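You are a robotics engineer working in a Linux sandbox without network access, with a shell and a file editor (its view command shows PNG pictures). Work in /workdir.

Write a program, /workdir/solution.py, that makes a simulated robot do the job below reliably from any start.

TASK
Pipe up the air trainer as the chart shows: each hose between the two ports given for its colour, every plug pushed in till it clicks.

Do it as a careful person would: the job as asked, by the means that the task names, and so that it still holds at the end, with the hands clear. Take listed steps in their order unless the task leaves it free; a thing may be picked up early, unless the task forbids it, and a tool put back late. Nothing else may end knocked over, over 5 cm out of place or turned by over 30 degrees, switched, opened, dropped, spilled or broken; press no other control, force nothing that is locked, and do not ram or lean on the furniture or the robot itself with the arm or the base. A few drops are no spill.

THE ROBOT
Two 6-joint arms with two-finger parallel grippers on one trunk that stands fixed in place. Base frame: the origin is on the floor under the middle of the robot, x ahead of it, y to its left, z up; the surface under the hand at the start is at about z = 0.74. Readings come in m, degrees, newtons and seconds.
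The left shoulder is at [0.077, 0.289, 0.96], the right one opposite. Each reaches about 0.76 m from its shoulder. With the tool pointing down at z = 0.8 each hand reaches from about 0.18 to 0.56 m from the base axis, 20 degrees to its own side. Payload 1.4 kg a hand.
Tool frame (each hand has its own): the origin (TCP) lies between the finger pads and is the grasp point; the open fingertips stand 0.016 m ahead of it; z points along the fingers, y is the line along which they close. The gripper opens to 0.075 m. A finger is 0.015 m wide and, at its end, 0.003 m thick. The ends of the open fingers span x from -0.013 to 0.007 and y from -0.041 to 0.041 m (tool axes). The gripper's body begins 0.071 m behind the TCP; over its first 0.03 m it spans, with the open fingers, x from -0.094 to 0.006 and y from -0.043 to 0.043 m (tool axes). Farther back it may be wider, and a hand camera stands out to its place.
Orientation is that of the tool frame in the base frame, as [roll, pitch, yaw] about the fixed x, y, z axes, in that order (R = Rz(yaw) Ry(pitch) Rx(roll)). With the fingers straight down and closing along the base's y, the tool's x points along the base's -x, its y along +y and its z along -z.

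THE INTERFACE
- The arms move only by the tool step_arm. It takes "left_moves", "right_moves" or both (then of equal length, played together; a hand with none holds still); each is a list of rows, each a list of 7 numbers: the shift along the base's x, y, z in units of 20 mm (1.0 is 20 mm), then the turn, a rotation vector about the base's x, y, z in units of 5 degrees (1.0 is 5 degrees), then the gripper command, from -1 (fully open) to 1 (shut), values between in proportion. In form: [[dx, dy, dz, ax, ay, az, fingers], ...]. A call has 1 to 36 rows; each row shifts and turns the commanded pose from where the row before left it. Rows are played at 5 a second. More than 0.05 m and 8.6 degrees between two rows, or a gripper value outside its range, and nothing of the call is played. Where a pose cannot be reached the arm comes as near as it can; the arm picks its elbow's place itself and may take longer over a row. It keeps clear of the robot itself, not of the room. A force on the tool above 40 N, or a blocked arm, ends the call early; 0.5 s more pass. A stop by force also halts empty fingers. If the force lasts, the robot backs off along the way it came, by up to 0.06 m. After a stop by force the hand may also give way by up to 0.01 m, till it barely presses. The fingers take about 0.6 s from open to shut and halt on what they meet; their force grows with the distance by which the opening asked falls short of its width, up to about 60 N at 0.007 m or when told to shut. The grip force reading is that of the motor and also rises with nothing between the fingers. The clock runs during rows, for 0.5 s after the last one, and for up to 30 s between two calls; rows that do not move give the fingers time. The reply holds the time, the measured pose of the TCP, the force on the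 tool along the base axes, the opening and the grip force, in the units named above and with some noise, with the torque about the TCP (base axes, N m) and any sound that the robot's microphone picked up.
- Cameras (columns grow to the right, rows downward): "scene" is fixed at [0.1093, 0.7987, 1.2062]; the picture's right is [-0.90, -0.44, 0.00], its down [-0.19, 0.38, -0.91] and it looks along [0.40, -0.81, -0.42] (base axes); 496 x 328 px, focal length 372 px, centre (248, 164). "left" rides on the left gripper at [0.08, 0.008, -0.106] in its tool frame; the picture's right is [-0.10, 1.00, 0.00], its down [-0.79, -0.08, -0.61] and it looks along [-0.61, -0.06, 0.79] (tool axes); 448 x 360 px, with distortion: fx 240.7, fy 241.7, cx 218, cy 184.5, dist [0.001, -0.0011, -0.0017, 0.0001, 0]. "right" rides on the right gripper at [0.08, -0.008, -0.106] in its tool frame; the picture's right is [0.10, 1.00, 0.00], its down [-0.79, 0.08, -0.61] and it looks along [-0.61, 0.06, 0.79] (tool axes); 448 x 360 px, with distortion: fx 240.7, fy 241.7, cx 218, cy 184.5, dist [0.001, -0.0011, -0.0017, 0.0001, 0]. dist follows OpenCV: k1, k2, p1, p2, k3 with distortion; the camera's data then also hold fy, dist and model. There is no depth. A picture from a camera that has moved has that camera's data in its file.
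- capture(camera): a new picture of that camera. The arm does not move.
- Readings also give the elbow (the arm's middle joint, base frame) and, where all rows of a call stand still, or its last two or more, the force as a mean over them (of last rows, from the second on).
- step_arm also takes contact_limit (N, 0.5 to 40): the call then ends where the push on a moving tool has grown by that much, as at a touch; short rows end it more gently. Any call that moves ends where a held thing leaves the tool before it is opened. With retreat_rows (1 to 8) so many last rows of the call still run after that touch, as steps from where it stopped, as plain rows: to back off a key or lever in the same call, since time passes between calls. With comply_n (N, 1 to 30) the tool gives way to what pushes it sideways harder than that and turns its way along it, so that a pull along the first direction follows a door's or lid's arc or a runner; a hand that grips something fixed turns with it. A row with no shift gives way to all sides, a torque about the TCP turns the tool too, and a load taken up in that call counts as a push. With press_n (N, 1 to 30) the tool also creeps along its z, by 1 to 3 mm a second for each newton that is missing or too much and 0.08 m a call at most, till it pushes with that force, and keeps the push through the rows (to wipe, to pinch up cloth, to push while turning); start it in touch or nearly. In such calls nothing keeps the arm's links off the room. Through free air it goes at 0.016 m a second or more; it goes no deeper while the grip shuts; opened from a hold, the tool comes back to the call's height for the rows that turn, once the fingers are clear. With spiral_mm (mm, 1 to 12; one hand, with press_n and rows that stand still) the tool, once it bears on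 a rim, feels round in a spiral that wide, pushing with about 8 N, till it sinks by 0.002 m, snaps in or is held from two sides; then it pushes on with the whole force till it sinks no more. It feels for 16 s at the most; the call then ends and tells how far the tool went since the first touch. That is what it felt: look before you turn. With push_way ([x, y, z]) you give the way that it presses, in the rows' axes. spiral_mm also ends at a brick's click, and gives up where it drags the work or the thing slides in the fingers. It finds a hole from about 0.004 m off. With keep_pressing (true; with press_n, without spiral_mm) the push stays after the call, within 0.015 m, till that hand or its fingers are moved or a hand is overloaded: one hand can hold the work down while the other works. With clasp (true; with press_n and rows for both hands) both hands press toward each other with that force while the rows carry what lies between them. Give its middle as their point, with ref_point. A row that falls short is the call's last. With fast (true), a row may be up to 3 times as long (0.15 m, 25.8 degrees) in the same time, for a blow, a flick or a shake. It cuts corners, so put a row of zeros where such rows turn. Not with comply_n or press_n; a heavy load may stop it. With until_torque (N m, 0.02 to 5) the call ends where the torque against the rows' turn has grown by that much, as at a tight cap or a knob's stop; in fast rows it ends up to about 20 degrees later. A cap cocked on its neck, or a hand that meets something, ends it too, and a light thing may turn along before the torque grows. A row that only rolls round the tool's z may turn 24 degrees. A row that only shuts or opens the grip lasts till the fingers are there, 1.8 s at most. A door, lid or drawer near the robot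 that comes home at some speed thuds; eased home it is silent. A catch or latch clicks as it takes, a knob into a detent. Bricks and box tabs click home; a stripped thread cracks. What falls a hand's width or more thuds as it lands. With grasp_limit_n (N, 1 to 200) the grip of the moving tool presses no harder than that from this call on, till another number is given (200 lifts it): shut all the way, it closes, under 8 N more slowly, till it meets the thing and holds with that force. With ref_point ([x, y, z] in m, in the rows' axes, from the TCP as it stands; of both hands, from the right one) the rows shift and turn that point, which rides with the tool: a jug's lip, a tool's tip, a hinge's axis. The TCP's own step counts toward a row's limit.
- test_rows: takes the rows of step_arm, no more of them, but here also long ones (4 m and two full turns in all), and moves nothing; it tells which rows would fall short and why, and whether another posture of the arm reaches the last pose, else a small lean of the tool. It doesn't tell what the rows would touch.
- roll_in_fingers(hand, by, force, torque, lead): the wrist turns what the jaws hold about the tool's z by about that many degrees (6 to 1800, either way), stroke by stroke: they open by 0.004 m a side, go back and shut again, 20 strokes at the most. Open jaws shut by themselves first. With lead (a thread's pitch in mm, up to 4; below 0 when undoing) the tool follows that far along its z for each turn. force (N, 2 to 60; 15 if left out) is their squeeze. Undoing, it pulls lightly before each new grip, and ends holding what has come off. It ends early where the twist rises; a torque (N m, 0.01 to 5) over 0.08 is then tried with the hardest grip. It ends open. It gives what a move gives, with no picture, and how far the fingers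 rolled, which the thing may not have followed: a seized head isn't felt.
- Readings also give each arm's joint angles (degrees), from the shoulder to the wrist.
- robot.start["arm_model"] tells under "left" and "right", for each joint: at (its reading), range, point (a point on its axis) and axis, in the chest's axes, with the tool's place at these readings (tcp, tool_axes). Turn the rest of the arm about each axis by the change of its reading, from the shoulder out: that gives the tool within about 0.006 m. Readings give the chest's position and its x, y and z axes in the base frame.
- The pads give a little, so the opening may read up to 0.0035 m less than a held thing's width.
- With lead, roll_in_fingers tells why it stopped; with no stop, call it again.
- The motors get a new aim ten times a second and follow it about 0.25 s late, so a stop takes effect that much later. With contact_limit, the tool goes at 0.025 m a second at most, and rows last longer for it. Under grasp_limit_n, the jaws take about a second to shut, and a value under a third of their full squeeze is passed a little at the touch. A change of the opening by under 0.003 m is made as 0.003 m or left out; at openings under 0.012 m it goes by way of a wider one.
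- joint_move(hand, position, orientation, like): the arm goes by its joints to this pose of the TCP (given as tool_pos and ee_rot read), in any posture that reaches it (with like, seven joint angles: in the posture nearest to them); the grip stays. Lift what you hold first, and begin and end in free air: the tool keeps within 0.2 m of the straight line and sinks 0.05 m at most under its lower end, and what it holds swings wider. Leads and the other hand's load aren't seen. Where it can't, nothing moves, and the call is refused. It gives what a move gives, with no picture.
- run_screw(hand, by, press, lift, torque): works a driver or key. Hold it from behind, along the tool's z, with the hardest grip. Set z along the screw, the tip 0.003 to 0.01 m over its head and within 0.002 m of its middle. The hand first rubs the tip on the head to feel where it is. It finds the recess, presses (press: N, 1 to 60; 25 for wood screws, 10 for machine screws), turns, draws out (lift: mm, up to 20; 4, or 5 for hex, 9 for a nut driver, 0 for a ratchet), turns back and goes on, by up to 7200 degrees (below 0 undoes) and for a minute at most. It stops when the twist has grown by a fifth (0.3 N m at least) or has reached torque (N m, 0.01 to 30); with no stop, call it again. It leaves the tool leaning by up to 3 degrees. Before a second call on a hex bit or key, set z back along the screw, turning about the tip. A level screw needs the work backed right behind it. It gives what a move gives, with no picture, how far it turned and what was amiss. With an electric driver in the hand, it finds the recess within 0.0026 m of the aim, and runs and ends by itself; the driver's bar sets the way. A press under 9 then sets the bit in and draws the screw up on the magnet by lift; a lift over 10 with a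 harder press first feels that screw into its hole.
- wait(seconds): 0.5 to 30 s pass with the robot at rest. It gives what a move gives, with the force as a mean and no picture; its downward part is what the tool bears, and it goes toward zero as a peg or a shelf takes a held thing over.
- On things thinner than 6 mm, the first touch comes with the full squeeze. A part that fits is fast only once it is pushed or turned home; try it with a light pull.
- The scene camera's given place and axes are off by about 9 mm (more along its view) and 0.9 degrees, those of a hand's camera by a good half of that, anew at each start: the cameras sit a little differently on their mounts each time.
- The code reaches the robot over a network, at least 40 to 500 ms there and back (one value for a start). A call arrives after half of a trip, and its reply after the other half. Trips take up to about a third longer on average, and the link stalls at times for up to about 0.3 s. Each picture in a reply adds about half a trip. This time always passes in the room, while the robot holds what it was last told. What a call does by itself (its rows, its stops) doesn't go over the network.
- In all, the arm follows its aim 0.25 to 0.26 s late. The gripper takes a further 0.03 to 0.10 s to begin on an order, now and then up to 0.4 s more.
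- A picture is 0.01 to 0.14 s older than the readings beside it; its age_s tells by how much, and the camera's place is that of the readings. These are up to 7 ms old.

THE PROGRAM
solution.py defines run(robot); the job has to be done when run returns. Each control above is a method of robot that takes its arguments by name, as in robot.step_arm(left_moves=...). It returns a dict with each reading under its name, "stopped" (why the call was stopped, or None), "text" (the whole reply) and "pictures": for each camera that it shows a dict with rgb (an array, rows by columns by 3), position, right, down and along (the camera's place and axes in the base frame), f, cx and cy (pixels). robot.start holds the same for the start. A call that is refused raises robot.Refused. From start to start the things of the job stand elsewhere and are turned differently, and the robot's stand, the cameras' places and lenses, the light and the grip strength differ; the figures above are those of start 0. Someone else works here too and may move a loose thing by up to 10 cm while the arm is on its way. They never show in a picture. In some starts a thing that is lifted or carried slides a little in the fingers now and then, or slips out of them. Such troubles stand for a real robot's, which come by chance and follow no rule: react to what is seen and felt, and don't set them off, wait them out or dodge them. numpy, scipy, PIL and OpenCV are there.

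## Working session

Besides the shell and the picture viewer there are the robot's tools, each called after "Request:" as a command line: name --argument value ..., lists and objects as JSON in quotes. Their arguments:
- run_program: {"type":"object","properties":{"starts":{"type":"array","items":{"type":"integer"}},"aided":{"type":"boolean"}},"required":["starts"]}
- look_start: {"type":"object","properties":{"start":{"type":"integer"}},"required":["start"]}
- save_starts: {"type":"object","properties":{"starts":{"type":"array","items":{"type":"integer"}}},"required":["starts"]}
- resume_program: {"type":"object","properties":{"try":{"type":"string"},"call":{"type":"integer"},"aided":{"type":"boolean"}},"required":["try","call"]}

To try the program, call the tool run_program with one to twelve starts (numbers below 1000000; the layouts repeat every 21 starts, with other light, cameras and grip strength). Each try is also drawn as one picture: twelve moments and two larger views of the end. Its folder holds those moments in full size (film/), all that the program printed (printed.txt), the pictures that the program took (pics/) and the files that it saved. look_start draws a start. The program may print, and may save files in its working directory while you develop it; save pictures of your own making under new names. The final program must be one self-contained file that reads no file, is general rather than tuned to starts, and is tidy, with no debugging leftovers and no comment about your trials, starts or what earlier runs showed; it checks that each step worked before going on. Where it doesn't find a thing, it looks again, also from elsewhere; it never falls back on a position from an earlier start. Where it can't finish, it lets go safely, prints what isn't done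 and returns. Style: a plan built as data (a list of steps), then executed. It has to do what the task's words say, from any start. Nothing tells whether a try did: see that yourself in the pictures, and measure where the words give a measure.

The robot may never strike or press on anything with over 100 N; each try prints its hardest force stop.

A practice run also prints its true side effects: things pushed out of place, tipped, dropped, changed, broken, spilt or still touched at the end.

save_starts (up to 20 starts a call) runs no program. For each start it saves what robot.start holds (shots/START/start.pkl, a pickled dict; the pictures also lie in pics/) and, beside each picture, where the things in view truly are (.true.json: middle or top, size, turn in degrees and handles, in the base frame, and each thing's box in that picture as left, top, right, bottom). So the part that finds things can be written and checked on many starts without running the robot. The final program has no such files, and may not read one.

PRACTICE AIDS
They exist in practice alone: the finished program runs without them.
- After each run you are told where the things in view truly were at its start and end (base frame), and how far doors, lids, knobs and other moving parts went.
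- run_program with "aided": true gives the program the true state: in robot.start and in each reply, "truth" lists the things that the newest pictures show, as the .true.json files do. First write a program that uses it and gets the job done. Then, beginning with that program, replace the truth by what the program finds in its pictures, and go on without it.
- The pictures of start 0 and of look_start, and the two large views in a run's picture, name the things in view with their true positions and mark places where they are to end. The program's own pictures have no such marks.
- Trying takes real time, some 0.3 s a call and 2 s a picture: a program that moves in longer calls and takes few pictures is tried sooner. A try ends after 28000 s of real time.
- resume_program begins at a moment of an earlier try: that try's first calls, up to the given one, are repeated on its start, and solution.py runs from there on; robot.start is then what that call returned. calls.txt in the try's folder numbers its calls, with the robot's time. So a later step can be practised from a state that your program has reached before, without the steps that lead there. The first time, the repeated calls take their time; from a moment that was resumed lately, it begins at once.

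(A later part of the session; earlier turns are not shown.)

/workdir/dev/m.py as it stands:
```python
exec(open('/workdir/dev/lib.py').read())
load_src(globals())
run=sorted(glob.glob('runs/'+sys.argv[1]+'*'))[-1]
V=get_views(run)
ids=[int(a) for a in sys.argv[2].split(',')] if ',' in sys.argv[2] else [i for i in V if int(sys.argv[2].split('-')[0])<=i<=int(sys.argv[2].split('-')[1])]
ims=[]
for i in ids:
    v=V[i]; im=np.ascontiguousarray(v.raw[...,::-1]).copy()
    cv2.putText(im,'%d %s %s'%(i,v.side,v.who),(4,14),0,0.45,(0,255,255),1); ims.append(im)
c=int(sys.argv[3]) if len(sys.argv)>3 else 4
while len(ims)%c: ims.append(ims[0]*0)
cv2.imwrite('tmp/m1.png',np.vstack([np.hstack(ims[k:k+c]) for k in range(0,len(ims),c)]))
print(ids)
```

View /workdir/runs/020_start5/film.png

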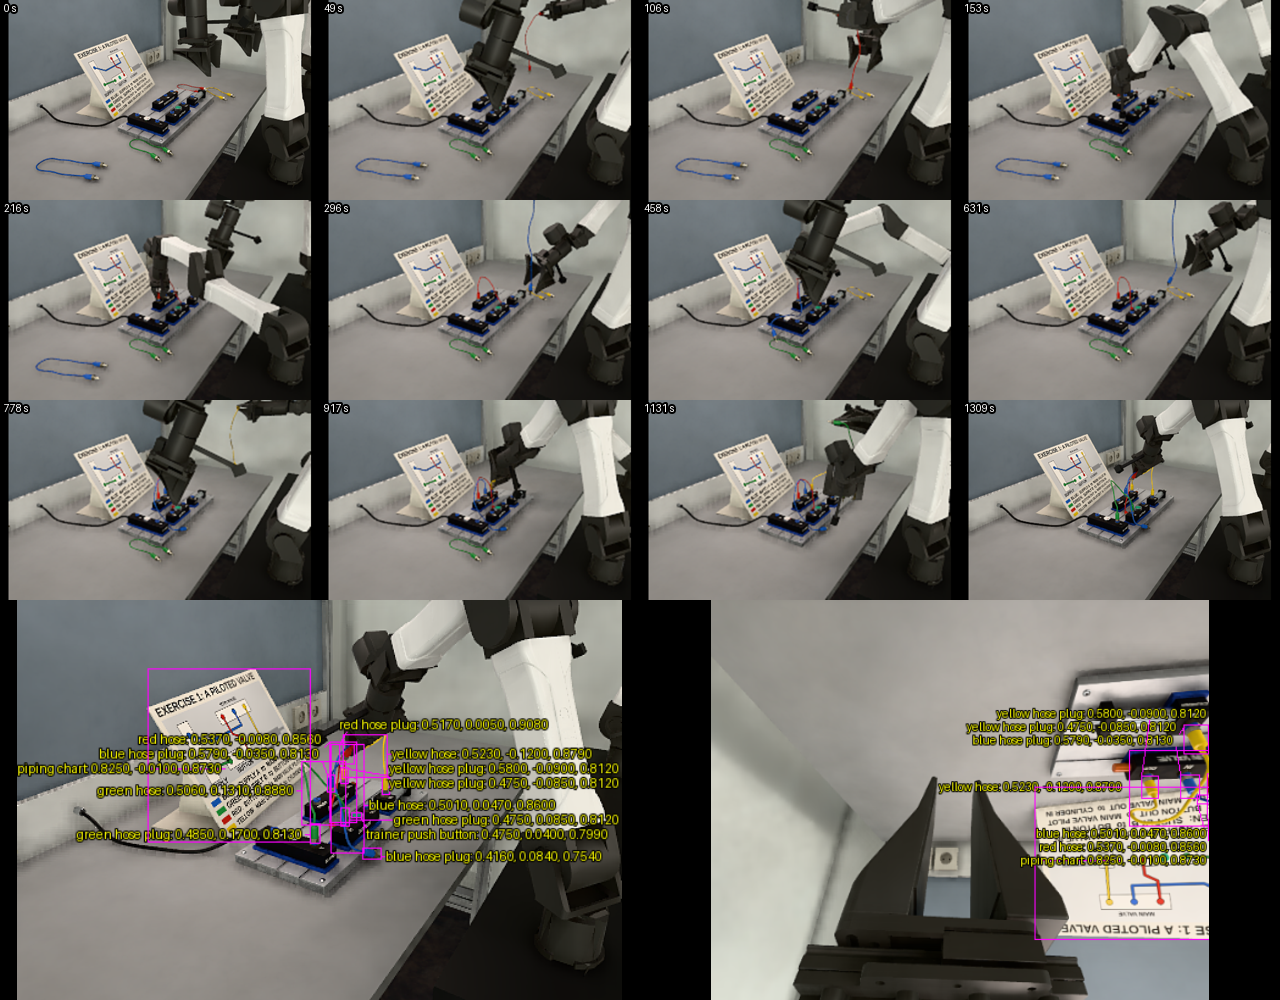

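```bash
cd /workdir && sed -n '/^253 .*X press_home/,/^296 /p' runs/020_start4/trace.txt | cut -c1-200 | head -40; python3 dev/m.py 020_start4 254-283; cp tmp/m1.png tmp/m2.png; sed -n '/^18 .*fetch red/,/^43 /p' runs/020_start7/trace.txt | cut -c1-200; python3 dev/m.py 020_start7 27-42
```

```text
253 380s X press_home the red plug is not in main valve PILOT R(519 -107 894 t1 a66 g14.0) <569 59 777 t44> <514 -104 895 t2>
253 380s > put_down
257 390s < put_down  = None  <545 91 765 t90> <376 -23 747 t90>
257 390s > fetch blue
257 390s > pick_up blue
259 393s   sight left 0.97 474 ok [-6.5, 6.1, 1.4] [-0.4 -0.6 -0.7] left [-1.7, 1.6, -0.0] [0.1 0.2 0.2]
261 396s   sight right 0.92 383 ok [3.2, 2.1, 0.5] [-0.5  0.   0.8] left [1.4, -0.8, -0.2] [-0.2 -0.2 -0. ]
263 398s   sight left 0.97 331 ok [-0.8, 2.9, 0.4] [-1.2  0.3 -0.1] left [-2.8, 1.1, -1.4] [-0.2  0.4  0.5]
265 400s   sight right 0.91 315 ok [0.9, -1.0, -0.8] [ 0.1 -0.  -0.1] left [0.9, -0.9, -0.5] [-0.2 -0.1 -0. ]
271 409s   sight left 0.98 293 ok [3.5, -1.6, 0.7] [ 1.4 -0.1  0.1] left [-2.1, -1.1, 3.1] [-0.   0.5  0.4]
274 414s   sight right 0.94 171 ok [-0.4, 1.2, 0.0] [ 0.1 -0.2 -0.2] left [-1.2, -1.0, 1.0] [-0.2  0.1 -0.1]
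274 414s X pick_up no blue plug is to be seen that a hand can take  <321 448 747 t90> <318 392 747 t90>
274 414s X fetch no blue plug is to be seen that a hand can take  <321 448 747 t90> <318 392 747 t90>
274 414s > fetch blue
274 414s > pick_up blue
277 419s   sight left 0.96 421 ok [-0.9, 0.2, -1.2] [-0.   0.1 -0. ] left [-1.2, -0.2, -1.1] [-0.1  0.2  0. ]
281 426s      touch_down [333.5, 451.0, 759.3] F [6.9, 2.0, -0.2] <321 448 747 t90> <318 392 747 t90>
282 428s < close_on [left blue] = None L(324 451 746 t90 a70 g12.9) <321 448 747 t90> <318 392 747 t90>
284 438s < pick_up  = None L(318 508 1242 t97 a70 g12.9) <311 507 1240 t97> <361 480 872 t11>
284 438s < fetch  = None L(318 508 1242 t97 a70 g12.9) <311 507 1240 t97> <361 480 872 t11>
284 438s > hand_over blue
285 445s FAULT whole left
286 447s    ! play ['heard: thud'] 
287 448s > take_hanging right blue
289 452s   sight right 0.94 515 ok [-0.4, -1.5, -3.3] [ 0.5 -0.3 -0.5] left [0.3, 0.0, -0.5] [-0.   0.  -0.1]
291 454s < at_rest [right blue] =   <413 -29 750 t73> <326 -4 747 t90>
293 456s   sight right 0.95 929 ok [-0.2, -0.5, -1.1] [ 0.2  0.9 -0.2] left [-0.0, -0.1, -0.1] [-0.  0. -0.]
295 459s < at_rest [right blue] =   <413 -29 750 t73> <326 -4 747 t90>
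295 459s X take_hanging the hanging blue plug is not to be seen  <413 -29 750 t73> <326 -4 747 t90>
295 459s X hand_over the hanging blue plug is not to be seen  <413 -29 750 t73> <326 -4 747 t90>
296 460s > fetch blue
[259, 261, 263, 265, 267, 269, 271, 274, 277, 279]
18 28s > fetch red
18 28s > pick_up red
20 32s   sight right 0.97 319 ok [0.2, -0.1, 0.1] [-0.4 -0.2 -0.4] left [-0.1, -0.1, 0.1] [-0.1  0.  -0. ]
22 36s      touch_down [381.3, -111.0, 757.5] F [4.6, 2.5, 2.6] <377 -114 747 t90> <375 -170 747 t90>
23 37s < close_on [right red] = None R(380 -111 747 t90 a100 g13.0) <377 -113 747 t90> <375 -170 747 t90>
25 49s < pick_up  = None R(400 -160 1147 t100 a100 g13.0) <399 -162 1143 t100> <410 -103 880 t5>
25 49s < fetch  = None R(400 -160 1147 t100 a100 g13.0) <399 -162 1143 t100> <410 -103 880 t5>
25 49s > hand_over red
26 52s FAULT plan {'kind': 'second', 'colour': 'green'}
26 52s > take_hanging left red
30 57s < at_rest [left red] =  R(415 -31 1147 t100 a100 g13.0) <416 -33 1142 t99> <384 28 879 t3>
32 60s   sight left 0.88 447 ok [0.6, -1.8, -3.5] [-0.  -0.5  0.6] left [-0.2, -0.9, -0.7] [-0.1 -0.   0.1]
34 62s < at_rest [left red] =  R(415 -31 1147 t100 a100 g13.0) <416 -33 1142 t99> <384 28 879 t3>
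34 62s X take_hanging the hanging red plug is not to be seen R(415 -31 1147 t100 a100 g13.0) <416 -33 1142 t99> <384 28 879 t3>
34 62s X hand_over the hanging red plug is not to be seen R(415 -31 1147 t100 a100 g13.0) <416 -33 1142 t99> <384 28 879 t3>
34 62s > hand_over red
34 62s > take_hanging left red
38 66s < at_rest [left red] =  R(415 -31 1148 t100 a100 g13.0) <416 -33 1142 t99> <384 28 879 t3>
40 69s   sight left 0.86 430 ok [0.1, -0.4, 0.0] [-0.1  0.1  0.1] left [-0.1, -0.4, -0.3] [-0.1  0.   0. ]
42 71s < at_rest [left red] =  R(415 -31 1148 t100 a100 g13.0) <416 -33 1142 t99> <384 28 879 t3>
42 71s   hose [380.8, 30.9, 1001.2] [-8.0, -26.0, 0.0]
42 71s < side_grasp [left] = [P(383 29 856 az136 el2) P(377 37 892 az-55 el56)] R(415 -31 1148 t100 a100 g13.0) <416 -33 1142 t99> <384 28 879 t3>
45 75s   sight left 0.90 391 ok [0.4, 2.4, -0.4] [0.6 0.2 0.2] left [-0.7, 1.0, -0.1] [0.1 0.1 0. ]
47 77s < at_rest [left red] =  R(415 -31 1148 t100 a100 g13.0) <416 -33 1142 t99> <384 28 879 t3>
50 82s < close_on [left red] = None L(385 32 879 t2 a54 g13.6) R(415 -31 1148 t100 a100 g13.0) <416 -33 1142 t99> <386 29 879 t2>
51 82s < take_hanging  = None L(385 32 879 t2 a54 g13.6) R(415 -31 1148 t100 a100 g13.0) <416 -33 1142 t99> <386 29 879 t2>
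51 82s > let_hang left right red
55 96s < let_hang  = None L(422 -10 1147 t93 a54 g13.6) <365 -15 884 t7> <420 -14 1146 t94>
55 96s > take_hanging right red
57 98s   sight right 0.94 688 ok [1.1, -2.3, -1.4] [0.1 0.1 0.6] left [0.1, -0.2, -0.1] [-0.  0. -0.]
59 100s < at_rest [right red] =  L(422 -10 1147 t93 a54 g13.6) <365 -22 884 t7> <420 -14 1146 t94>
61 103s   sight right 0.92 866 ok [-0.3, -1.9, 0.2] [-0.4  0.3 -0.7] left [-0.3, -0.9, -0.1] [-0.1  0.1 -0. ]
72 116s < at_rest [right red] =  L(422 -11 1147 t94 a54 g13.6) <361 -26 885 t6> <420 -15 1147 t94>
72 116s   hose [359.2, -23.4, 1004.2] [10.0, 14.0, 0.0]
72 116s < side_grasp [right] = [P(366 -26 860 az162 el6) P(358 -31 895 az51 el56)] L(422 -11 1147 t94 a54 g13.6) <361 -26 885 t6> <420 -15 1147 t94>
75 119s   sight right 0.93 774 ok [-0.2, 0.4, -2.1] [ 0.  -0.2  0.6] left [0.0, 0.2, -0.2] [ 0. -0.  0.]
77 122s < at_rest [right red] =  L(422 -11 1148 t94 a54 g13.6) <359 -30 885 t6> <420 -15 1147 t94>
81 127s < close_on [right red] = None L(422 -11 1148 t94 a54 g13.6) R(363 -25 884 t6 a55 g13.9) <360 -31 886 t6> <420 -15 1147 t94>
82 127s < take_hanging  = None L(422 -11 1148 t94 a54 g13.6) R(363 -25 886 t6 a55 g13.9) <360 -31 886 t6> <420 -15 1147 t94>
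82 127s < hand_over  = None L(422 -11 1148 t94 a54 g13.6) R(363 -25 886 t6 a55 g13.9) <360 -31 886 t6> <420 -15 1147 t94>
82 127s > plug_in red main valve PILOT
82 127s < approach [left main valve PILOT] = -48 L(422 -11 1148 t94 a54 g13.6) R(363 -25 886 t6 a55 g13.9) <360 -31 886 t6> <420 -15 1147 t94>
82 127s < standby [right red] = P(543 -18 913 az25 el55) L(422 -11 1148 t94 a54 g13.6) R(363 -25 886 t6 a55 g13.9) <360 -31 886 t6> <420 -15 1147 t94>
85 136s   sight left 0.94 376 ok [-0.3, -0.1, 0.9] [-0.   0.  -0.2] left [0.1, -0.1, 0.1] [-0. -0. -0.]
88 140s < line_up [left red] = None L(579 125 834 t0 a54 g13.6) R(546 -17 901 t1 a55 g13.9) <539 -20 901 t2> <580 120 834 t0>
89 140s   sight left 0.91 415 ok [0.2, 0.1, -0.5] [ 0.2  0.1 -0. ] left [0.0, 0.3, -0.1] [ 0.1  0.  -0. ]
91 143s < line_up [left red] = None L(579 126 830 t0 a54 g13.6) R(546 -17 901 t1 a55 g13.9) <539 -20 901 t2> <580 120 831 t1>
92 143s   sight left 0.91 423 ok [0.1, 0.5, -0.1] [ 0. -0. -0.] left [0.1, 0.4, 0.0] [ 0.1 -0.  -0.1]
92 143s < tip_offset [left main valve PILOT] = [-2.9, 3.6, 4.3] L(579 126 831 t0 a54 g13.6) R(546 -17 901 t1 a55 g13.9) <539 -20 900 t2> <580 120 831 t1>
94 148s   sight left 0.92 457 ok [0.8, 0.2, -0.5] [-0.1  0.1  0.1] left [0.2, -0.2, -0.4] [-0.1  0.   0. ]
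94 148s < tip_offset [left main valve PILOT] = [-2.9, 3.4, -3.6] L(579 125 823 t0 a54 g13.6) R(545 -17 900 t1 a55 g13.9) <539 -20 900 t2> <580 120 823 t0>
94 148s < feel_in [left main valve PILOT] = True L(579 125 823 t0 a54 g13.6) R(545 -17 900 t1 a55 g13.9) <539 -20 900 t2> <580 120 823 t0>
95 150s      push [571.6, 131.5, 828.2] F [-1.4, -0.9, 6.5] <539 -20 900 t2> <580 120 820 t1>
96 152s      push [573.6, 129.8, 831.6] F [1.5, -0.4, 1.2] <539 -20 900 t2> <579 120 820 t1>
96 152s < push [left] = None L(578 125 820 t1 a54 g13.6) R(546 -17 900 t1 a55 g13.9) <539 -20 900 t2> <579 120 820 t1>
97 152s   sight left 0.91 458 ok [0.2, -0.1, 0.1] [0.1 0.  0.1] left [-0.1, 0.0, -0.0] [0.  0.  0.1]
97 152s < tip_offset [left main valve PILOT] = [-2.9, 3.5, -6.7] L(579 125 820 t1 a54 g13.6) R(546 -17 900 t1 a55 g13.9) <539 -20 900 t2> <579 120 820 t1>
98 155s      push [572.5, 128.6, 827.7] F [-0.3, 0.3, 6.7] <539 -20 900 t2> <581 119 819 t4>
99 156s      push [575.1, 127.1, 831.5] F [3.3, -0.9, 1.0] <539 -20 900 t2> <581 119 819 t4>
99 156s < push [left] = None L(579 123 819 t4 a54 g13.3) R(546 -17 900 t1 a55 g13.9) <539 -20 900 t2> <581 119 819 t4>
100 156s   sight left 0.91 460 ok [0.4, -0.2, -0.6] [0.  0.2 0. ] left [-0.1, -0.2, -0.2] [-0.1  0.   0.1]
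100 156s < tip_offset [left main valve PILOT] = [-3.1, 3.6, -7.3] L(579 124 819 t4 a54 g13.3) R(546 -17 900 t1 a55 g13.9) <539 -20 900 t2> <581 119 819 t4>
101 159s      push [570.7, 133.0, 824.3] F [0.3, 0.1, 9.8] <539 -20 899 t2> <579 121 818 t4>
102 160s      push [572.6, 131.5, 828.4] F [5.8, -1.1, 2.3] <539 -20 899 t2> <579 121 818 t4>
102 160s < push [left] = None L(578 126 817 t4 a54 g13.3) R(546 -17 900 t1 a55 g13.9) <539 -20 899 t2> <579 121 818 t4>
103 160s   sight left 0.91 441 ok [0.0, 0.2, -0.3] [-0.1 -0.1  0.1] left [0.0, 0.1, -0.0] [ 0. -0.  0.]
103 160s < tip_offset [left main valve PILOT] = [-2.4, 3.3, -9.0] L(577 126 817 t4 a54 g13.3) R(546 -17 900 t1 a55 g13.9) <539 -20 899 t2> <579 121 818 t4>
105 162s   sight left 0.89 458 ok [-1.5, 0.4, 1.0] [-0.1 -0.3 -0.1] left [-0.2, 0.2, 0.6] [ 0.1 -0.1 -0.1]
105 162s < tip_offset [left main valve PILOT] = [-2.5, 3.5, -8.8] L(578 127 818 t4 a54 g13.3) R(546 -17 900 t1 a55 g13.9) <539 -20 899 t2> <579 121 818 t4>
107 164s   sight left 0.91 436 ok [2.1, -1.1, -1.1] [0.2 0.4 0. ] left [0.2, -0.5, -0.5] [-0.2  0.1  0.1]
107 164s < tip_offset [left main valve PILOT] = [-1.8, 2.9, -9.1] L(578 125 817 t5 a54 g13.6) R(546 -17 900 t1 a55 g13.9) <539 -20 899 t2> <579 121 818 t4>
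108 165s < sink [left main valve PILOT] = True L(579 128 816 t4 a54 g13.3) R(546 -17 900 t1 a55 g13.9) <539 -20 899 t2> <579 121 818 t3>
109 166s < plug_in  = None R(546 -17 900 t1 a55 g13.9) <539 -20 899 t2> <579 120 818 t2>
109 166s > press_home red main valve PILOT
113 172s   sight left 0.90 467 ok [-0.8, 0.3, 3.6] [-0.3  0.3 -0.2] left [0.1, -0.0, 0.1] [-0. -0. -0.]
116 175s < straddle [left red main valve PILOT] = P(582 122 794 az0 el0) R(546 -17 899 t1 a55 g13.9) <539 -20 899 t2> <580 119 818 t2>
117 177s < close_on [left red] = None L(582 123 819 t1 a23 g13.3) R(546 -17 899 t1 a55 g13.9) <539 -20 899 t2> <580 119 818 t2>
118 179s      push [576.8, 124.9, 832.3] F [-6.1, 1.4, 12.3] <539 -20 899 t2> <580 119 817 t2>
119 180s      push [578.5, 122.7, 836.1] F [-0.7, 0.1, -0.1] <539 -20 899 t2> <580 119 817 t2>
119 180s < push [left] = None L(581 121 818 t1 a23 g13.3) R(546 -17 899 t1 a55 g13.9) <539 -20 899 t2> <580 119 817 t2>
120 182s      push [575.5, 124.7, 830.5] F [-2.8, 1.3, 18.9] <539 -20 899 t2> <580 119 817 t2>
121 183s      push [578.2, 122.7, 835.1] F [8.5, -1.9, 4.7] <539 -20 899 t2> <580 119 817 t2>
121 183s < push [left] = None L(581 121 817 t2 a23 g13.3) R(546 -17 899 t1 a55 g13.9) <539 -20 899 t2> <580 119 817 t2>
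122 186s      push [576.7, 123.1, 830.9] F [-3.8, 4.2, 18.6] <539 -20 899 t2> <580 119 817 t3>
123 187s      push [579.0, 121.8, 835.7] F [6.5, -0.3, 2.7] <539 -20 899 t2> <580 119 817 t3>
123 187s < push [left] = None L(581 121 818 t3 a23 g13.3) R(546 -17 899 t1 a55 g13.9) <539 -20 899 t2> <580 119 817 t3>
124 189s      push [576.4, 128.1, 829.7] F [-1.0, -0.5, 20.0] <539 -20 899 t2> <580 120 817 t1>
125 190s      push [579.8, 126.1, 834.6] F [5.8, -1.5, 6.6] <539 -20 899 t2> <580 120 817 t1>
125 190s < push [left] = None L(582 124 817 t1 a23 g13.3) R(546 -17 899 t1 a55 g13.9) <539 -20 899 t2> <580 120 817 t1>
126 192s      push [573.3, 123.5, 829.3] F [-1.1, 3.2, 18.4] <539 -20 899 t2> <579 119 816 t3>
127 193s      push [576.7, 121.9, 834.6] F [9.6, 1.5, 4.0] <540 -20 899 t2> <579 120 816 t3>
127 193s < push [left] = None L(580 120 817 t4 a23 g13.3) R(546 -17 899 t1 a55 g13.9) <540 -20 899 t2> <579 120 816 t3>
128 196s      push [574.2, 128.3, 828.5] F [-1.3, -0.1, 19.2] <539 -20 899 t2> <579 120 816 t3>
129 197s      push [577.9, 127.2, 833.7] F [-9.1, 2.8, 0.5] <540 -20 899 t2> <579 120 816 t3>
129 197s < push [left] = None L(581 125 816 t4 a23 g13.0) R(546 -17 899 t1 a55 g13.9) <540 -20 899 t2> <579 120 816 t3>
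133 202s   sight left 0.89 453 ok [0.4, 0.2, 0.1] [ 0. -0.  0.] left [0.1, 0.1, 0.0] [ 0. -0. -0.]
133 202s < straddle [left red main valve PILOT] = P(582 122 791 az0 el0) R(546 -17 899 t1 a55 g13.9) <540 -20 899 t2> <580 120 816 t1>
134 204s < close_on [left red] = None L(581 123 816 t0 a22 g13.3) R(546 -17 899 t1 a55 g13.9) <540 -20 899 t2> <580 120 816 t1>
135 206s      push [574.7, 126.6, 825.0] F [-3.3, 0.8, 21.7] <539 -20 899 t2> <580 120 816 t1>
136 207s      push [577.5, 124.6, 830.1] F [10.1, -3.1, 3.9] <540 -20 899 t2> <579 120 816 t2>
136 207s < push [left] = None L(581 122 816 t1 a22 g13.3) R(546 -17 899 t1 a55 g13.9) <540 -20 899 t2> <579 120 816 t2>
137 209s      push [572.9, 127.3, 821.7] F [-2.9, 1.8, 24.4] <539 -20 899 t2> <579 120 816 t1>
138 211s      push [577.8, 125.7, 829.2] F [3.7, -1.4, 6.1] <540 -20 899 t2> <579 120 816 t2>
138 211s < push [left] = None L(581 123 815 t2 a22 g13.3) R(546 -17 899 t1 a55 g13.9) <540 -20 899 t2> <579 120 816 t2>
139 213s    ! play ['heard: snap'] 
139 213s      push [575.0, 126.4, 820.3] F [-3.8, 0.4, 23.6] <539 -20 899 t2> <580 119 813 t2>
140 214s      push [578.5, 123.6, 826.6] F [-4.2, 2.4, 3.6] <540 -20 899 t2> <580 119 813 t2>
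140 214s < push [left] = None L(581 121 812 t2 a22 g13.3) R(546 -17 899 t1 a55 g13.6) <540 -20 899 t2> <580 119 813 t2>
142 219s < press_home  = None R(546 -17 899 t1 a55 g13.6) <540 -20 899 t2> <580 119 813 t1>
142 219s > plug_in red button OUT
142 219s < approach [right button OUT] = 40 R(546 -17 899 t1 a55 g13.6) <540 -20 899 t2> <580 119 813 t1>
145 224s   sight right 0.93 682 ok [0.3, -0.7, 0.6] [ 0.3  0.1 -0.1] left [0.0, 0.0, 0.0] [ 0. -0. -0.]
148 228s < line_up [right red] = None R(472 93 833 t0 a55 g13.6) <468 88 832 t1> <580 120 813 t1>
149 228s   sight right 0.92 664 ok [-1.3, -0.7, -0.4] [0.2 0.  0.1] left [-0.2, -0.1, -0.1] [-0.  0.  0.]
152 232s < line_up [right red] = None R(473 95 829 t0 a55 g13.6) <468 89 829 t1> <580 120 813 t1>
153 232s   sight right 0.92 648 ok [-1.3, 0.0, 0.2] [ 0.  -0.1  0. ] left [-0.5, -0.1, -0.0] [-0.1  0.   0.1]
153 232s < tip_offset [right button OUT] = [-2.7, -3.6, 1.7] R(474 94 829 t0 a55 g13.6) <468 89 829 t1> <580 120 813 t1>
155 236s   sight right 0.92 611 ok [0.8, -0.1, 0.0] [-0.1  0.2  0. ] left [0.0, -0.1, 0.1] [-0.   0.1 -0. ]
155 236s < tip_offset [right button OUT] = [-6.9, -3.9, -8.0] R(470 93 819 t1 a55 g13.6) <465 89 820 t2> <580 120 813 t1>
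155 236s < feel_in [right button OUT] = True R(470 93 819 t1 a55 g13.6) <465 89 820 t2> <580 120 813 t1>
156 239s      push [460.0, 86.9, 822.7] F [0.5, 1.2, 13.9] <463 87 817 t2> <580 120 813 t1>
157 241s      push [461.9, 89.5, 827.2] F [2.4, 0.2, 3.8] <463 87 817 t0> <580 120 813 t1>
157 241s < push [right] = None R(466 93 816 t1 a55 g13.6) <463 87 817 t0> <580 120 813 t1>
158 241s   sight right 0.88 584 ok [-1.4, 0.7, 0.7] [-0.2 -0.2 -0.2] left [-0.4, -0.3, -0.0] [-0.1  0.   0. ]
< truncated lines 157-375 >
...21s < push [right] = None L(536 253 897 t1 a62 g13.0) R(581 68 811 t3 a38 g13.9) <580 64 812 t2> <537 249 900 t1>
405 624s    ! play ["right hand out of reach, approached as far as the arm can: row 1 (row 1: the arm can't take that pose from this posture; short by 0.0 m and 3.0 degree"] 
406 625s < press_home  = None L(536 253 897 t1 a62 g13.0) <580 65 812 t1> <537 249 900 t1>
406 625s > plug_in blue supply A
406 625s < approach [left supply A] = -40 L(536 253 897 t1 a62 g13.0) <580 65 812 t1> <537 249 900 t1>
409 631s   sight left 0.84 470 ok [-0.0, 2.7, 1.2] [ 0.2  0.2 -0.2] left [0.0, 0.2, 0.1] [ 0.  0. -0.]
410 633s < line_up [left blue] = None L(573 275 836 t0 a62 g13.0) <580 65 812 t1> <574 269 836 t1>
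411 633s   sight left 0.87 460 ok [-0.8, 0.1, 0.7] [-0.1 -0.2 -0. ] left [-0.1, 0.1, 0.3] [ 0. -0.  0.]
412 634s < line_up [left blue] = None L(573 274 829 t0 a62 g13.0) <580 65 812 t1> <574 270 829 t1>
413 634s   sight left 0.83 402 ok [0.3, 0.0, -0.2] [ 0. -0. -0.] left [0.1, 0.1, -0.0] [ 0. -0. -0.]
413 634s < tip_offset [left supply A] = [-3.6, 3.0, 2.4] L(573 275 829 t0 a62 g13.0) <580 65 812 t1> <574 270 829 t1>
415 639s   sight left 0.79 313 ok [0.8, 0.3, -0.7] [-0.   0.1  0. ] left [0.1, 0.1, -0.4] [-0.   0.1  0. ]
415 639s < tip_offset [left supply A] = [-2.8, 2.7, -3.5] L(574 274 823 t0 a62 g13.0) <580 65 812 t1> <575 270 823 t1>
415 639s < feel_in [left supply A] = True L(574 274 823 t0 a62 g13.0) <580 65 812 t1> <575 270 823 t1>
416 642s      push [564.9, 281.3, 825.3] F [3.8, -1.8, 5.5] <580 65 812 t1> <574 270 819 t2>
417 643s      push [566.6, 281.3, 828.7] F [6.1, -2.0, -0.1] <580 65 812 t1> <574 270 819 t2>
417 643s < push [left] = None L(573 276 819 t2 a62 g13.0) <580 65 812 t1> <574 270 819 t2>
418 643s   sight left 0.77 295 ok [-0.9, -0.1, 1.1] [-0.  -0.2 -0.1] left [0.1, 0.1, 0.5] [ 0.  -0.1 -0. ]
418 643s < tip_offset [left supply A] = [-2.7, 2.7, -7.8] L(573 275 819 t2 a62 g13.0) <580 65 812 t1> <574 270 819 t2>
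419 646s      push [566.3, 277.9, 825.6] F [1.5, -0.2, 8.4] <580 65 812 t1> <576 269 819 t3>
420 647s      push [568.3, 276.1, 829.7] F [5.6, 0.9, -0.6] <580 65 812 t1> <575 269 819 t3>
420 647s < push [left] = None L(574 271 819 t3 a62 g13.0) <580 65 812 t1> <575 269 819 t3>
421 647s   sight left 0.83 396 ok [1.3, -0.3, -1.2] [0.1 0.2 0. ] left [0.1, -0.2, -0.4] [-0.   0.1 -0. ]
421 647s < tip_offset [left supply A] = [-2.9, 2.8, -7.8] L(575 273 819 t3 a62 g13.0) <580 65 812 t1> <575 269 819 t3>
422 650s      push [564.1, 283.2, 822.7] F [1.3, -1.6, 9.4] <580 65 812 t1> <574 271 818 t4>
423 652s      push [566.1, 283.3, 826.6] F [3.7, -4.9, 2.9] <580 65 812 t1> <574 271 818 t4>
423 652s < push [left] = None L(573 278 817 t4 a62 g13.0) <580 65 812 t1> <574 271 818 t4>
424 652s   sight left 0.89 247 ok [-1.8, -0.1, 2.0] [-0.1 -0.2 -0. ] left [-0.0, -0.0, 0.4] [ 0.  -0.1 -0. ]
424 652s < tip_offset [left supply A] = [-2.0, 2.2, -8.5] L(573 275 818 t4 a62 g13.0) <580 65 812 t1> <574 271 818 t4>
426 653s   sight left 0.90 234 ok [-0.8, 0.1, 0.4] [-0.  -0.1 -0.1] left [0.0, 0.1, 0.3] [ 0.  -0.1 -0. ]
426 653s < tip_offset [left supply A] = [-1.8, 1.9, -8.5] L(573 275 818 t5 a62 g13.0) <580 65 812 t1> <574 271 818 t4>
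428 655s   sight left 0.88 239 ok [1.6, -0.7, -1.0] [0.1 0.1 0.1] left [0.1, -0.2, -0.4] [-0.   0.1  0. ]
428 655s < tip_offset [left supply A] = [-1.6, 2.1, -8.4] L(573 274 818 t5 a62 g13.0) <580 65 812 t1> <574 270 819 t4>
429 657s < sink [left supply A] = True L(574 275 818 t5 a62 g13.0) <580 65 812 t1> <574 271 819 t3>
430 658s < plug_in  = None  <580 65 812 t1> <574 270 819 t2>
430 658s > press_home blue supply A
434 664s   sight left 0.81 659 ok [0.9, -0.5, -0.6] [-0.   0.6  0.1] left [-0.0, -0.0, -0.1] [-0.  0.  0.]
437 668s < straddle [left blue supply A] = P(576 272 793 az0 el0)  <580 65 812 t0> <575 270 819 t1>
438 670s < close_on [left blue] = None L(577 272 818 t0 a22 g13.0) <580 65 812 t0> <575 270 819 t1>
439 671s      push [570.6, 276.5, 827.8] F [-4.9, 0.0, 13.6] <580 65 812 t0> <575 270 817 t1>
440 672s      push [572.7, 276.3, 830.6] F [8.3, 0.0, 4.7] <580 65 812 t0> <574 270 817 t2>
440 672s < push [left] = None L(576 274 816 t1 a22 g13.0) <580 65 812 t0> <574 270 817 t2>
441 674s      push [569.1, 278.1, 824.3] F [-2.2, -1.1, 20.0] <580 65 812 t0> <574 270 816 t2>
442 676s      push [572.3, 276.9, 828.7] F [9.4, -1.9, 6.5] <580 65 812 t0> <574 270 816 t3>
442 676s < push [left] = None L(576 275 814 t2 a22 g13.0) <580 65 812 t0> <574 270 816 t3>
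443 678s      push [570.6, 275.4, 824.3] F [-2.1, -0.3, 21.4] <580 65 812 t0> <575 270 815 t1>
444 679s      push [573.3, 274.1, 828.2] F [7.5, 1.0, 5.2] <580 65 812 t0> <575 270 815 t1>
444 679s < push [left] = None L(576 272 814 t1 a22 g13.0) <580 65 812 t0> <575 270 815 t1>
445 681s      push [569.6, 279.2, 822.5] F [-2.5, -0.7, 22.1] <580 65 812 t0> <575 271 815 t2>
446 682s      push [573.6, 278.2, 827.6] F [7.5, -2.2, 8.8] <580 65 812 t0> <575 271 815 t2>
446 682s < push [left] = None L(576 275 813 t2 a22 g13.0) <580 65 812 t0> <575 271 815 t2>
447 684s      push [566.9, 274.3, 821.4] F [-2.0, 0.5, 20.9] <580 65 812 t0> <574 270 815 t3>
448 685s      push [571.8, 273.0, 827.1] F [8.5, 1.5, 9.2] <580 65 812 t0> <574 270 815 t3>
448 685s < push [left] = None L(575 271 813 t4 a22 g13.0) <580 65 812 t0> <574 270 815 t3>
449 687s      push [567.5, 278.1, 820.4] F [-2.9, -0.9, 23.5] <580 65 812 t0> <574 270 814 t2>
450 688s      push [571.8, 276.9, 826.4] F [8.8, 0.1, 7.7] <580 65 812 t0> <574 270 814 t3>
450 688s < push [left] = None L(576 274 812 t5 a22 g13.0) <580 65 812 t0> <574 270 814 t3>
454 693s   sight left 0.83 685 ok [0.0, 0.0, 0.6] [ 0.  -0.1  0. ] left [0.1, -0.0, 0.2] [ 0. -0. -0.]
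457 697s < straddle [left blue supply A] = P(576 272 789 az0 el0)  <580 65 812 t0> <575 270 814 t1>
458 698s < close_on [left blue] = None L(577 272 814 t0 a23 g13.0) <580 65 812 t0> <575 270 814 t1>
459 700s      push [569.7, 273.7, 821.8] F [-1.6, -0.5, 20.7] <580 65 812 t0> <574 270 814 t2>
460 702s      push [574.3, 272.1, 827.5] F [4.8, -0.2, 7.3] <580 65 812 t0> <574 270 814 t2>
460 702s < push [left] = None L(575 272 812 t2 a23 g13.0) <580 65 812 t0> <574 270 814 t2>
461 704s    ! play ['heard: snap'] 
461 704s      push [568.7, 273.1, 817.5] F [-0.9, 0.1, 24.1] <580 65 812 t0> <575 270 812 t1>
462 705s      push [574.2, 272.6, 824.9] F [7.0, 0.5, 11.5] <580 65 812 t0> <574 270 812 t3>
462 705s < push [left] = None L(575 272 810 t3 a23 g13.0) <580 65 812 t0> <574 270 812 t3>
464 710s < press_home  = None  <580 65 812 t0> <574 270 812 t2>
464 710s > fetch yellow
464 710s > pick_up yellow
471 720s      touch_down [456.8, -283.1, 758.1] F [9.8, -0.8, -3.3] <453 -280 747 t90> <433 -332 747 t90>
472 722s < close_on [right yellow] = None R(451 -281 747 t90 a80 g13.0) <453 -280 747 t90> <433 -332 747 t90>
474 734s < pick_up  = None R(463 -338 1147 t98 a80 g13.0) <460 -335 1151 t97> <466 -357 884 t18>
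474 734s < fetch  = None R(463 -338 1147 t98 a80 g13.0) <460 -335 1151 t97> <466 -357 884 t18>
474 734s > hand_over yellow
475 740s > take_hanging left yellow
503 774s < at_rest [left yellow] =  R(417 -18 1147 t98 a80 g13.0) <414 -16 1150 t98> <365 21 876 t7>
505 776s   sight left 0.83 433 ok [-0.4, -0.7, -3.0] [ 0.1 -0.7  0.2] left [-0.2, -0.5, -0.4] [-0.1 -0.   0.1]
507 778s < at_rest [left yellow] =  R(417 -18 1147 t98 a80 g13.0) <414 -16 1150 t98> <365 21 876 t7>
507 778s   hose [368.1, 16.9, 997.4] [14.0, -16.0, 0.0]
507 778s < side_grasp [left] = [P(367 26 853 az-80 el7) P(363 28 890 az-52 el48)] R(417 -18 1147 t98 a80 g13.0) <414 -16 1150 t98> <365 21 876 t7>
510 782s   sight left 0.85 404 ok [0.7, 1.5, -0.6] [0.5 0.4 0. ] left [-0.6, 0.8, -0.1] [ 0.1  0.1 -0. ]
512 784s < at_rest [left yellow] =  R(417 -18 1148 t98 a80 g13.0) <414 -16 1150 t98> <365 21 876 t7>
514 788s < close_on [left yellow] = None L(369 24 877 t7 a54 g13.0) R(417 -18 1148 t98 a80 g13.0) <414 -16 1150 t98> <367 22 877 t8>
515 788s < take_hanging  = None L(369 24 877 t7 a54 g13.0) R(417 -18 1148 t98 a80 g13.0) <414 -16 1150 t98> <367 22 877 t8>
515 788s > let_hang left right yellow
519 802s < let_hang  = None L(424 -12 1141 t94 a54 g13.0) <368 -10 893 t21> <421 -14 1141 t94>
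519 802s > take_hanging right yellow
521 804s   sight right 0.80 522 ok [-1.2, 2.8, 1.6] [-0.2 -0.  -0.4] left [-0.4, 0.5, 0.0] [0.  0.  0.1]
523 806s < at_rest [right yellow] =  L(424 -12 1141 t94 a54 g13.0) <374 -25 893 t26> <421 -15 1141 t94>
525 808s   sight right 0.86 805 ok [1.4, -1.8, -0.3] [-0.1  0.4 -0.1] left [0.0, -0.6, -0.1] [-0.1  0.  -0. ]
539 825s < at_rest [right yellow] =  L(424 -13 1142 t94 a54 g13.0) <371 -18 893 t23> <421 -15 1142 t94>
539 825s   hose [371.9, 1.8, 1008.3] [24.0, -22.0, 0.0]
539 825s < side_grasp [right] = [P(380 -25 869 az108 el23) P(369 -14 903 az7 el55)] L(424 -13 1142 t94 a54 g13.0) <371 -18 893 t23> <421 -15 1142 t94>
542 828s   sight right 0.89 676 ok [-0.8, -0.8, 0.3] [ 0.  -0.3  0.1] left [-0.3, -0.6, 0.0] [-0.1  0.   0. ]
544 830s < at_rest [right yellow] =  L(424 -13 1142 t94 a54 g13.0) <371 -18 894 t23> <421 -15 1142 t94>
545 833s    ! play ['right hand out of reach, approached as far as the arm can: row 5 (row 5: the arm would meet the other arm; short by 0.004 m and 0.0 degrees)'] 
545 833s X take_hanging an arm was stopped while it was lining up L(425 -12 1145 t95 a54 g13.0) <376 -13 895 t23> <423 -13 1145 t95>
545 833s X hand_over an arm was stopped while it was lining up L(425 -12 1145 t95 a54 g13.0) <376 -13 895 t23> <423 -13 1145 t95>
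545 833s > hand_over yellow
545 833s > take_hanging right yellow
547 836s   sight right 0.83 536 ok [0.4, 1.4, -0.4] [ 0.  -0.1  0.2] left [0.0, 0.7, -0.1] [ 0.1 -0.   0. ]
552 842s < at_rest [right yellow] =  L(424 -13 1145 t95 a54 g13.0) <373 -17 895 t23> <421 -15 1145 t95>
554 845s   sight right 0.86 798 ok [1.0, -1.1, -0.5] [-0.1  0.5 -0.2] left [0.0, -0.5, -0.1] [-0.1  0.  -0. ]
556 847s < at_rest [right yellow] =  L(424 -13 1145 t95 a54 g13.0) <372 -18 895 t23> <421 -15 1145 t95>
556 847s   hose [370.1, -0.0, 1011.4] [26.0, -22.0, 0.0]
556 847s < side_grasp [right] = [P(378 -25 872 az107 el22) P(367 -16 905 az8 el54)] L(424 -13 1145 t95 a54 g13.0) <372 -18 895 t23> <421 -15 1145 t95>
559 851s   sight right 0.89 741 ok [-0.7, -0.6, 0.9] [ 0.  -0.4  0.1] left [-0.2, -0.4, 0.1] [-0.  0.  0.]
561 853s < at_rest [right yellow] =  L(424 -13 1145 t95 a54 g13.0) <372 -18 895 t23> <421 -15 1145 t95>
562 854s    ! play ['right hand out of reach, approached as far as the arm can: row 4 (row 4: the arm would meet the other arm; short by 0.007 m and 0.0 degrees)'] 
562 854s X take_hanging an arm was stopped while it was lining up L(424 -13 1145 t95 a54 g13.0) <372 -18 895 t23> <421 -15 1145 t95>
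562 854s X hand_over an arm was stopped while it was lining up L(424 -13 1145 t95 a54 g13.0) <372 -18 895 t23> <421 -15 1145 t95>
562 854s > hand_over yellow
562 854s > take_hanging right yellow
564 858s   sight right 0.84 562 ok [1.0, 2.2, -0.2] [ 0.1 -0.1  0.3] left [0.1, 1.1, -0.0] [ 0.1 -0.   0.1]
566 860s < at_rest [right yellow] =  L(424 -13 1145 t95 a54 g13.0) <372 -18 895 t23> <421 -15 1145 t95>
568 863s   sight right 0.88 816 ok [0.8, -1.6, -0.2] [-0.1  0.3 -0.1] left [-0.0, -0.6, -0.1] [-0.1  0.  -0. ]
570 865s < at_rest [right yellow] =  L(424 -13 1145 t95 a54 g13.0) <372 -18 895 t23> <421 -15 1145 t95>
570 865s   hose [369.8, 0.5, 1011.4] [26.0, -22.0, 0.0]
570 865s < side_grasp [right] = [P(377 -26 872 az104 el23) P(366 -16 906 az7 el54)] L(424 -13 1145 t95 a54 g13.0) <372 -18 895 t23> <421 -15 1145 t95>
573 869s   sight right 0.88 726 ok [-0.4, -0.7, 0.6] [-0.  -0.3  0.1] left [-0.2, -0.6, 0.1] [-0.1  0.   0. ]
575 871s < at_rest [right yellow] =  L(424 -13 1145 t95 a54 g13.0) <372 -18 895 t23> <421 -15 1145 t95>
576 873s    ! play ['right hand out of reach, approached as far as the arm can: row 4 (row 4: the arm would meet the other arm; short by 0.005 m and 0.0 degrees)'] 
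576 873s X take_hanging an arm was stopped while it was lining up L(424 -13 1145 t95 a54 g13.0) <373 -17 895 t23> <422 -14 1145 t95>
576 873s X hand_over an arm was stopped while it was lining up L(424 -13 1145 t95 a54 g13.0) <373 -17 895 t23> <422 -14 1145 t95>
576 873s > hand_over yellow
576 873s > take_hanging right yellow
578 876s   sight right 0.83 549 ok [0.6, 1.8, -0.6] [ 0.  -0.1  0.2] left [0.1, 0.8, -0.1] [ 0.1 -0.   0. ]
580 878s < at_rest [right yellow] =  L(424 -13 1146 t95 a54 g13.0) <373 -17 896 t23> <422 -15 1146 t96>
582 881s   sight right 0.87 809 ok [0.8, -1.3, -0.5] [-0.   0.5 -0.2] left [0.1, -0.4, -0.1] [-0.1  0.  -0. ]
584 883s < at_rest [right yellow] =  L(424 -13 1146 t95 a54 g13.0) <373 -18 896 t23> <422 -15 1146 t96>
584 883s   hose [370.3, 0.5, 1012.5] [26.0, -22.0, 0.0]
584 883s < side_grasp [right] = [P(378 -25 873 az107 el23) P(367 -15 907 az8 el54)] L(424 -13 1146 t95 a54 g13.0) <373 -18 896 t23> <422 -15 1146 t96>
587 887s   sight right 0.88 745 ok [-0.7, -0.4, 0.6] [ 0.  -0.3  0.1] left [-0.2, -0.3, 0.0] [-0.  0.  0.]
589 889s < at_rest [right yellow] =  L(424 -13 1145 t95 a54 g13.0) <373 -18 896 t23> <421 -15 1146 t96>
590 891s    ! play ['right hand out of reach, approached as far as the arm can: row 4 (row 4: the arm would meet the other arm; short by 0.004 m and 0.0 degrees)'] 
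590 891s X take_hanging an arm was stopped while it was lining up L(424 -13 1145 t95 a54 g13.0) <373 -18 896 t23> <421 -15 1146 t96>
590 891s X hand_over an arm was stopped while it was lining up L(424 -13 1145 t95 a54 g13.0) <373 -18 896 t23> <421 -15 1146 t96>
590 891s > hand_over yellow
590 891s > take_hanging right yellow
592 894s   sight right 0.83 543 ok [1.1, 1.4, 0.1] [ 0.  -0.   0.2] left [0.2, 0.8, 0.0] [ 0.1 -0.   0. ]
594 896s < at_rest [right yellow] =  L(424 -13 1145 t95 a54 g13.0) <373 -18 896 t23> <421 -15 1146 t96>
596 899s   sight right 0.86 792 ok [0.8, -1.2, -0.0] [-0.1  0.2 -0.1] left [-0.0, -0.5, -0.1] [-0.1  0.  -0. ]
598 902s < at_rest [right yellow] =  L(424 -13 1145 t95 a54 g13.0) <372 -18 896 t23> <421 -15 1146 t96>
598 902s   hose [370.1, 0.4, 1012.2] [26.0, -22.0, 0.0]
598 902s < side_grasp [right] = [P(377 -26 873 az105 el23) P(366 -16 906 az7 el54)] L(424 -13 1145 t95 a54 g13.0) <372 -18 896 t23> <421 -15 1146 t96>
601 905s   sight right 0.89 746 ok [-0.6, -0.6, 0.3] [ 0.  -0.3  0.1] left [-0.2, -0.4, -0.0] [-0.1  0.   0. ]
603 907s < at_rest [right yellow] =  L(424 -13 1145 t95 a54 g13.0) <372 -18 896 t23> <421 -15 1146 t96>
604 909s    ! play ['right hand out of reach, approached as far as the arm can: row 4 (row 4: the arm would meet the other arm; short by 0.007 m and 0.0 degrees)'] 
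604 909s X take_hanging an arm was stopped while it was lining up L(424 -13 1145 t95 a54 g13.0) <372 -18 896 t23> <421 -15 1146 t96>
604 909s X hand_over an arm was stopped while it was lining up L(424 -13 1145 t95 a54 g13.0) <372 -18 896 t23> <421 -15 1146 t96>
604 909s limit
604 909s real 3108
[28, 30, 32, 34, 36, 38, 40, 42]
```

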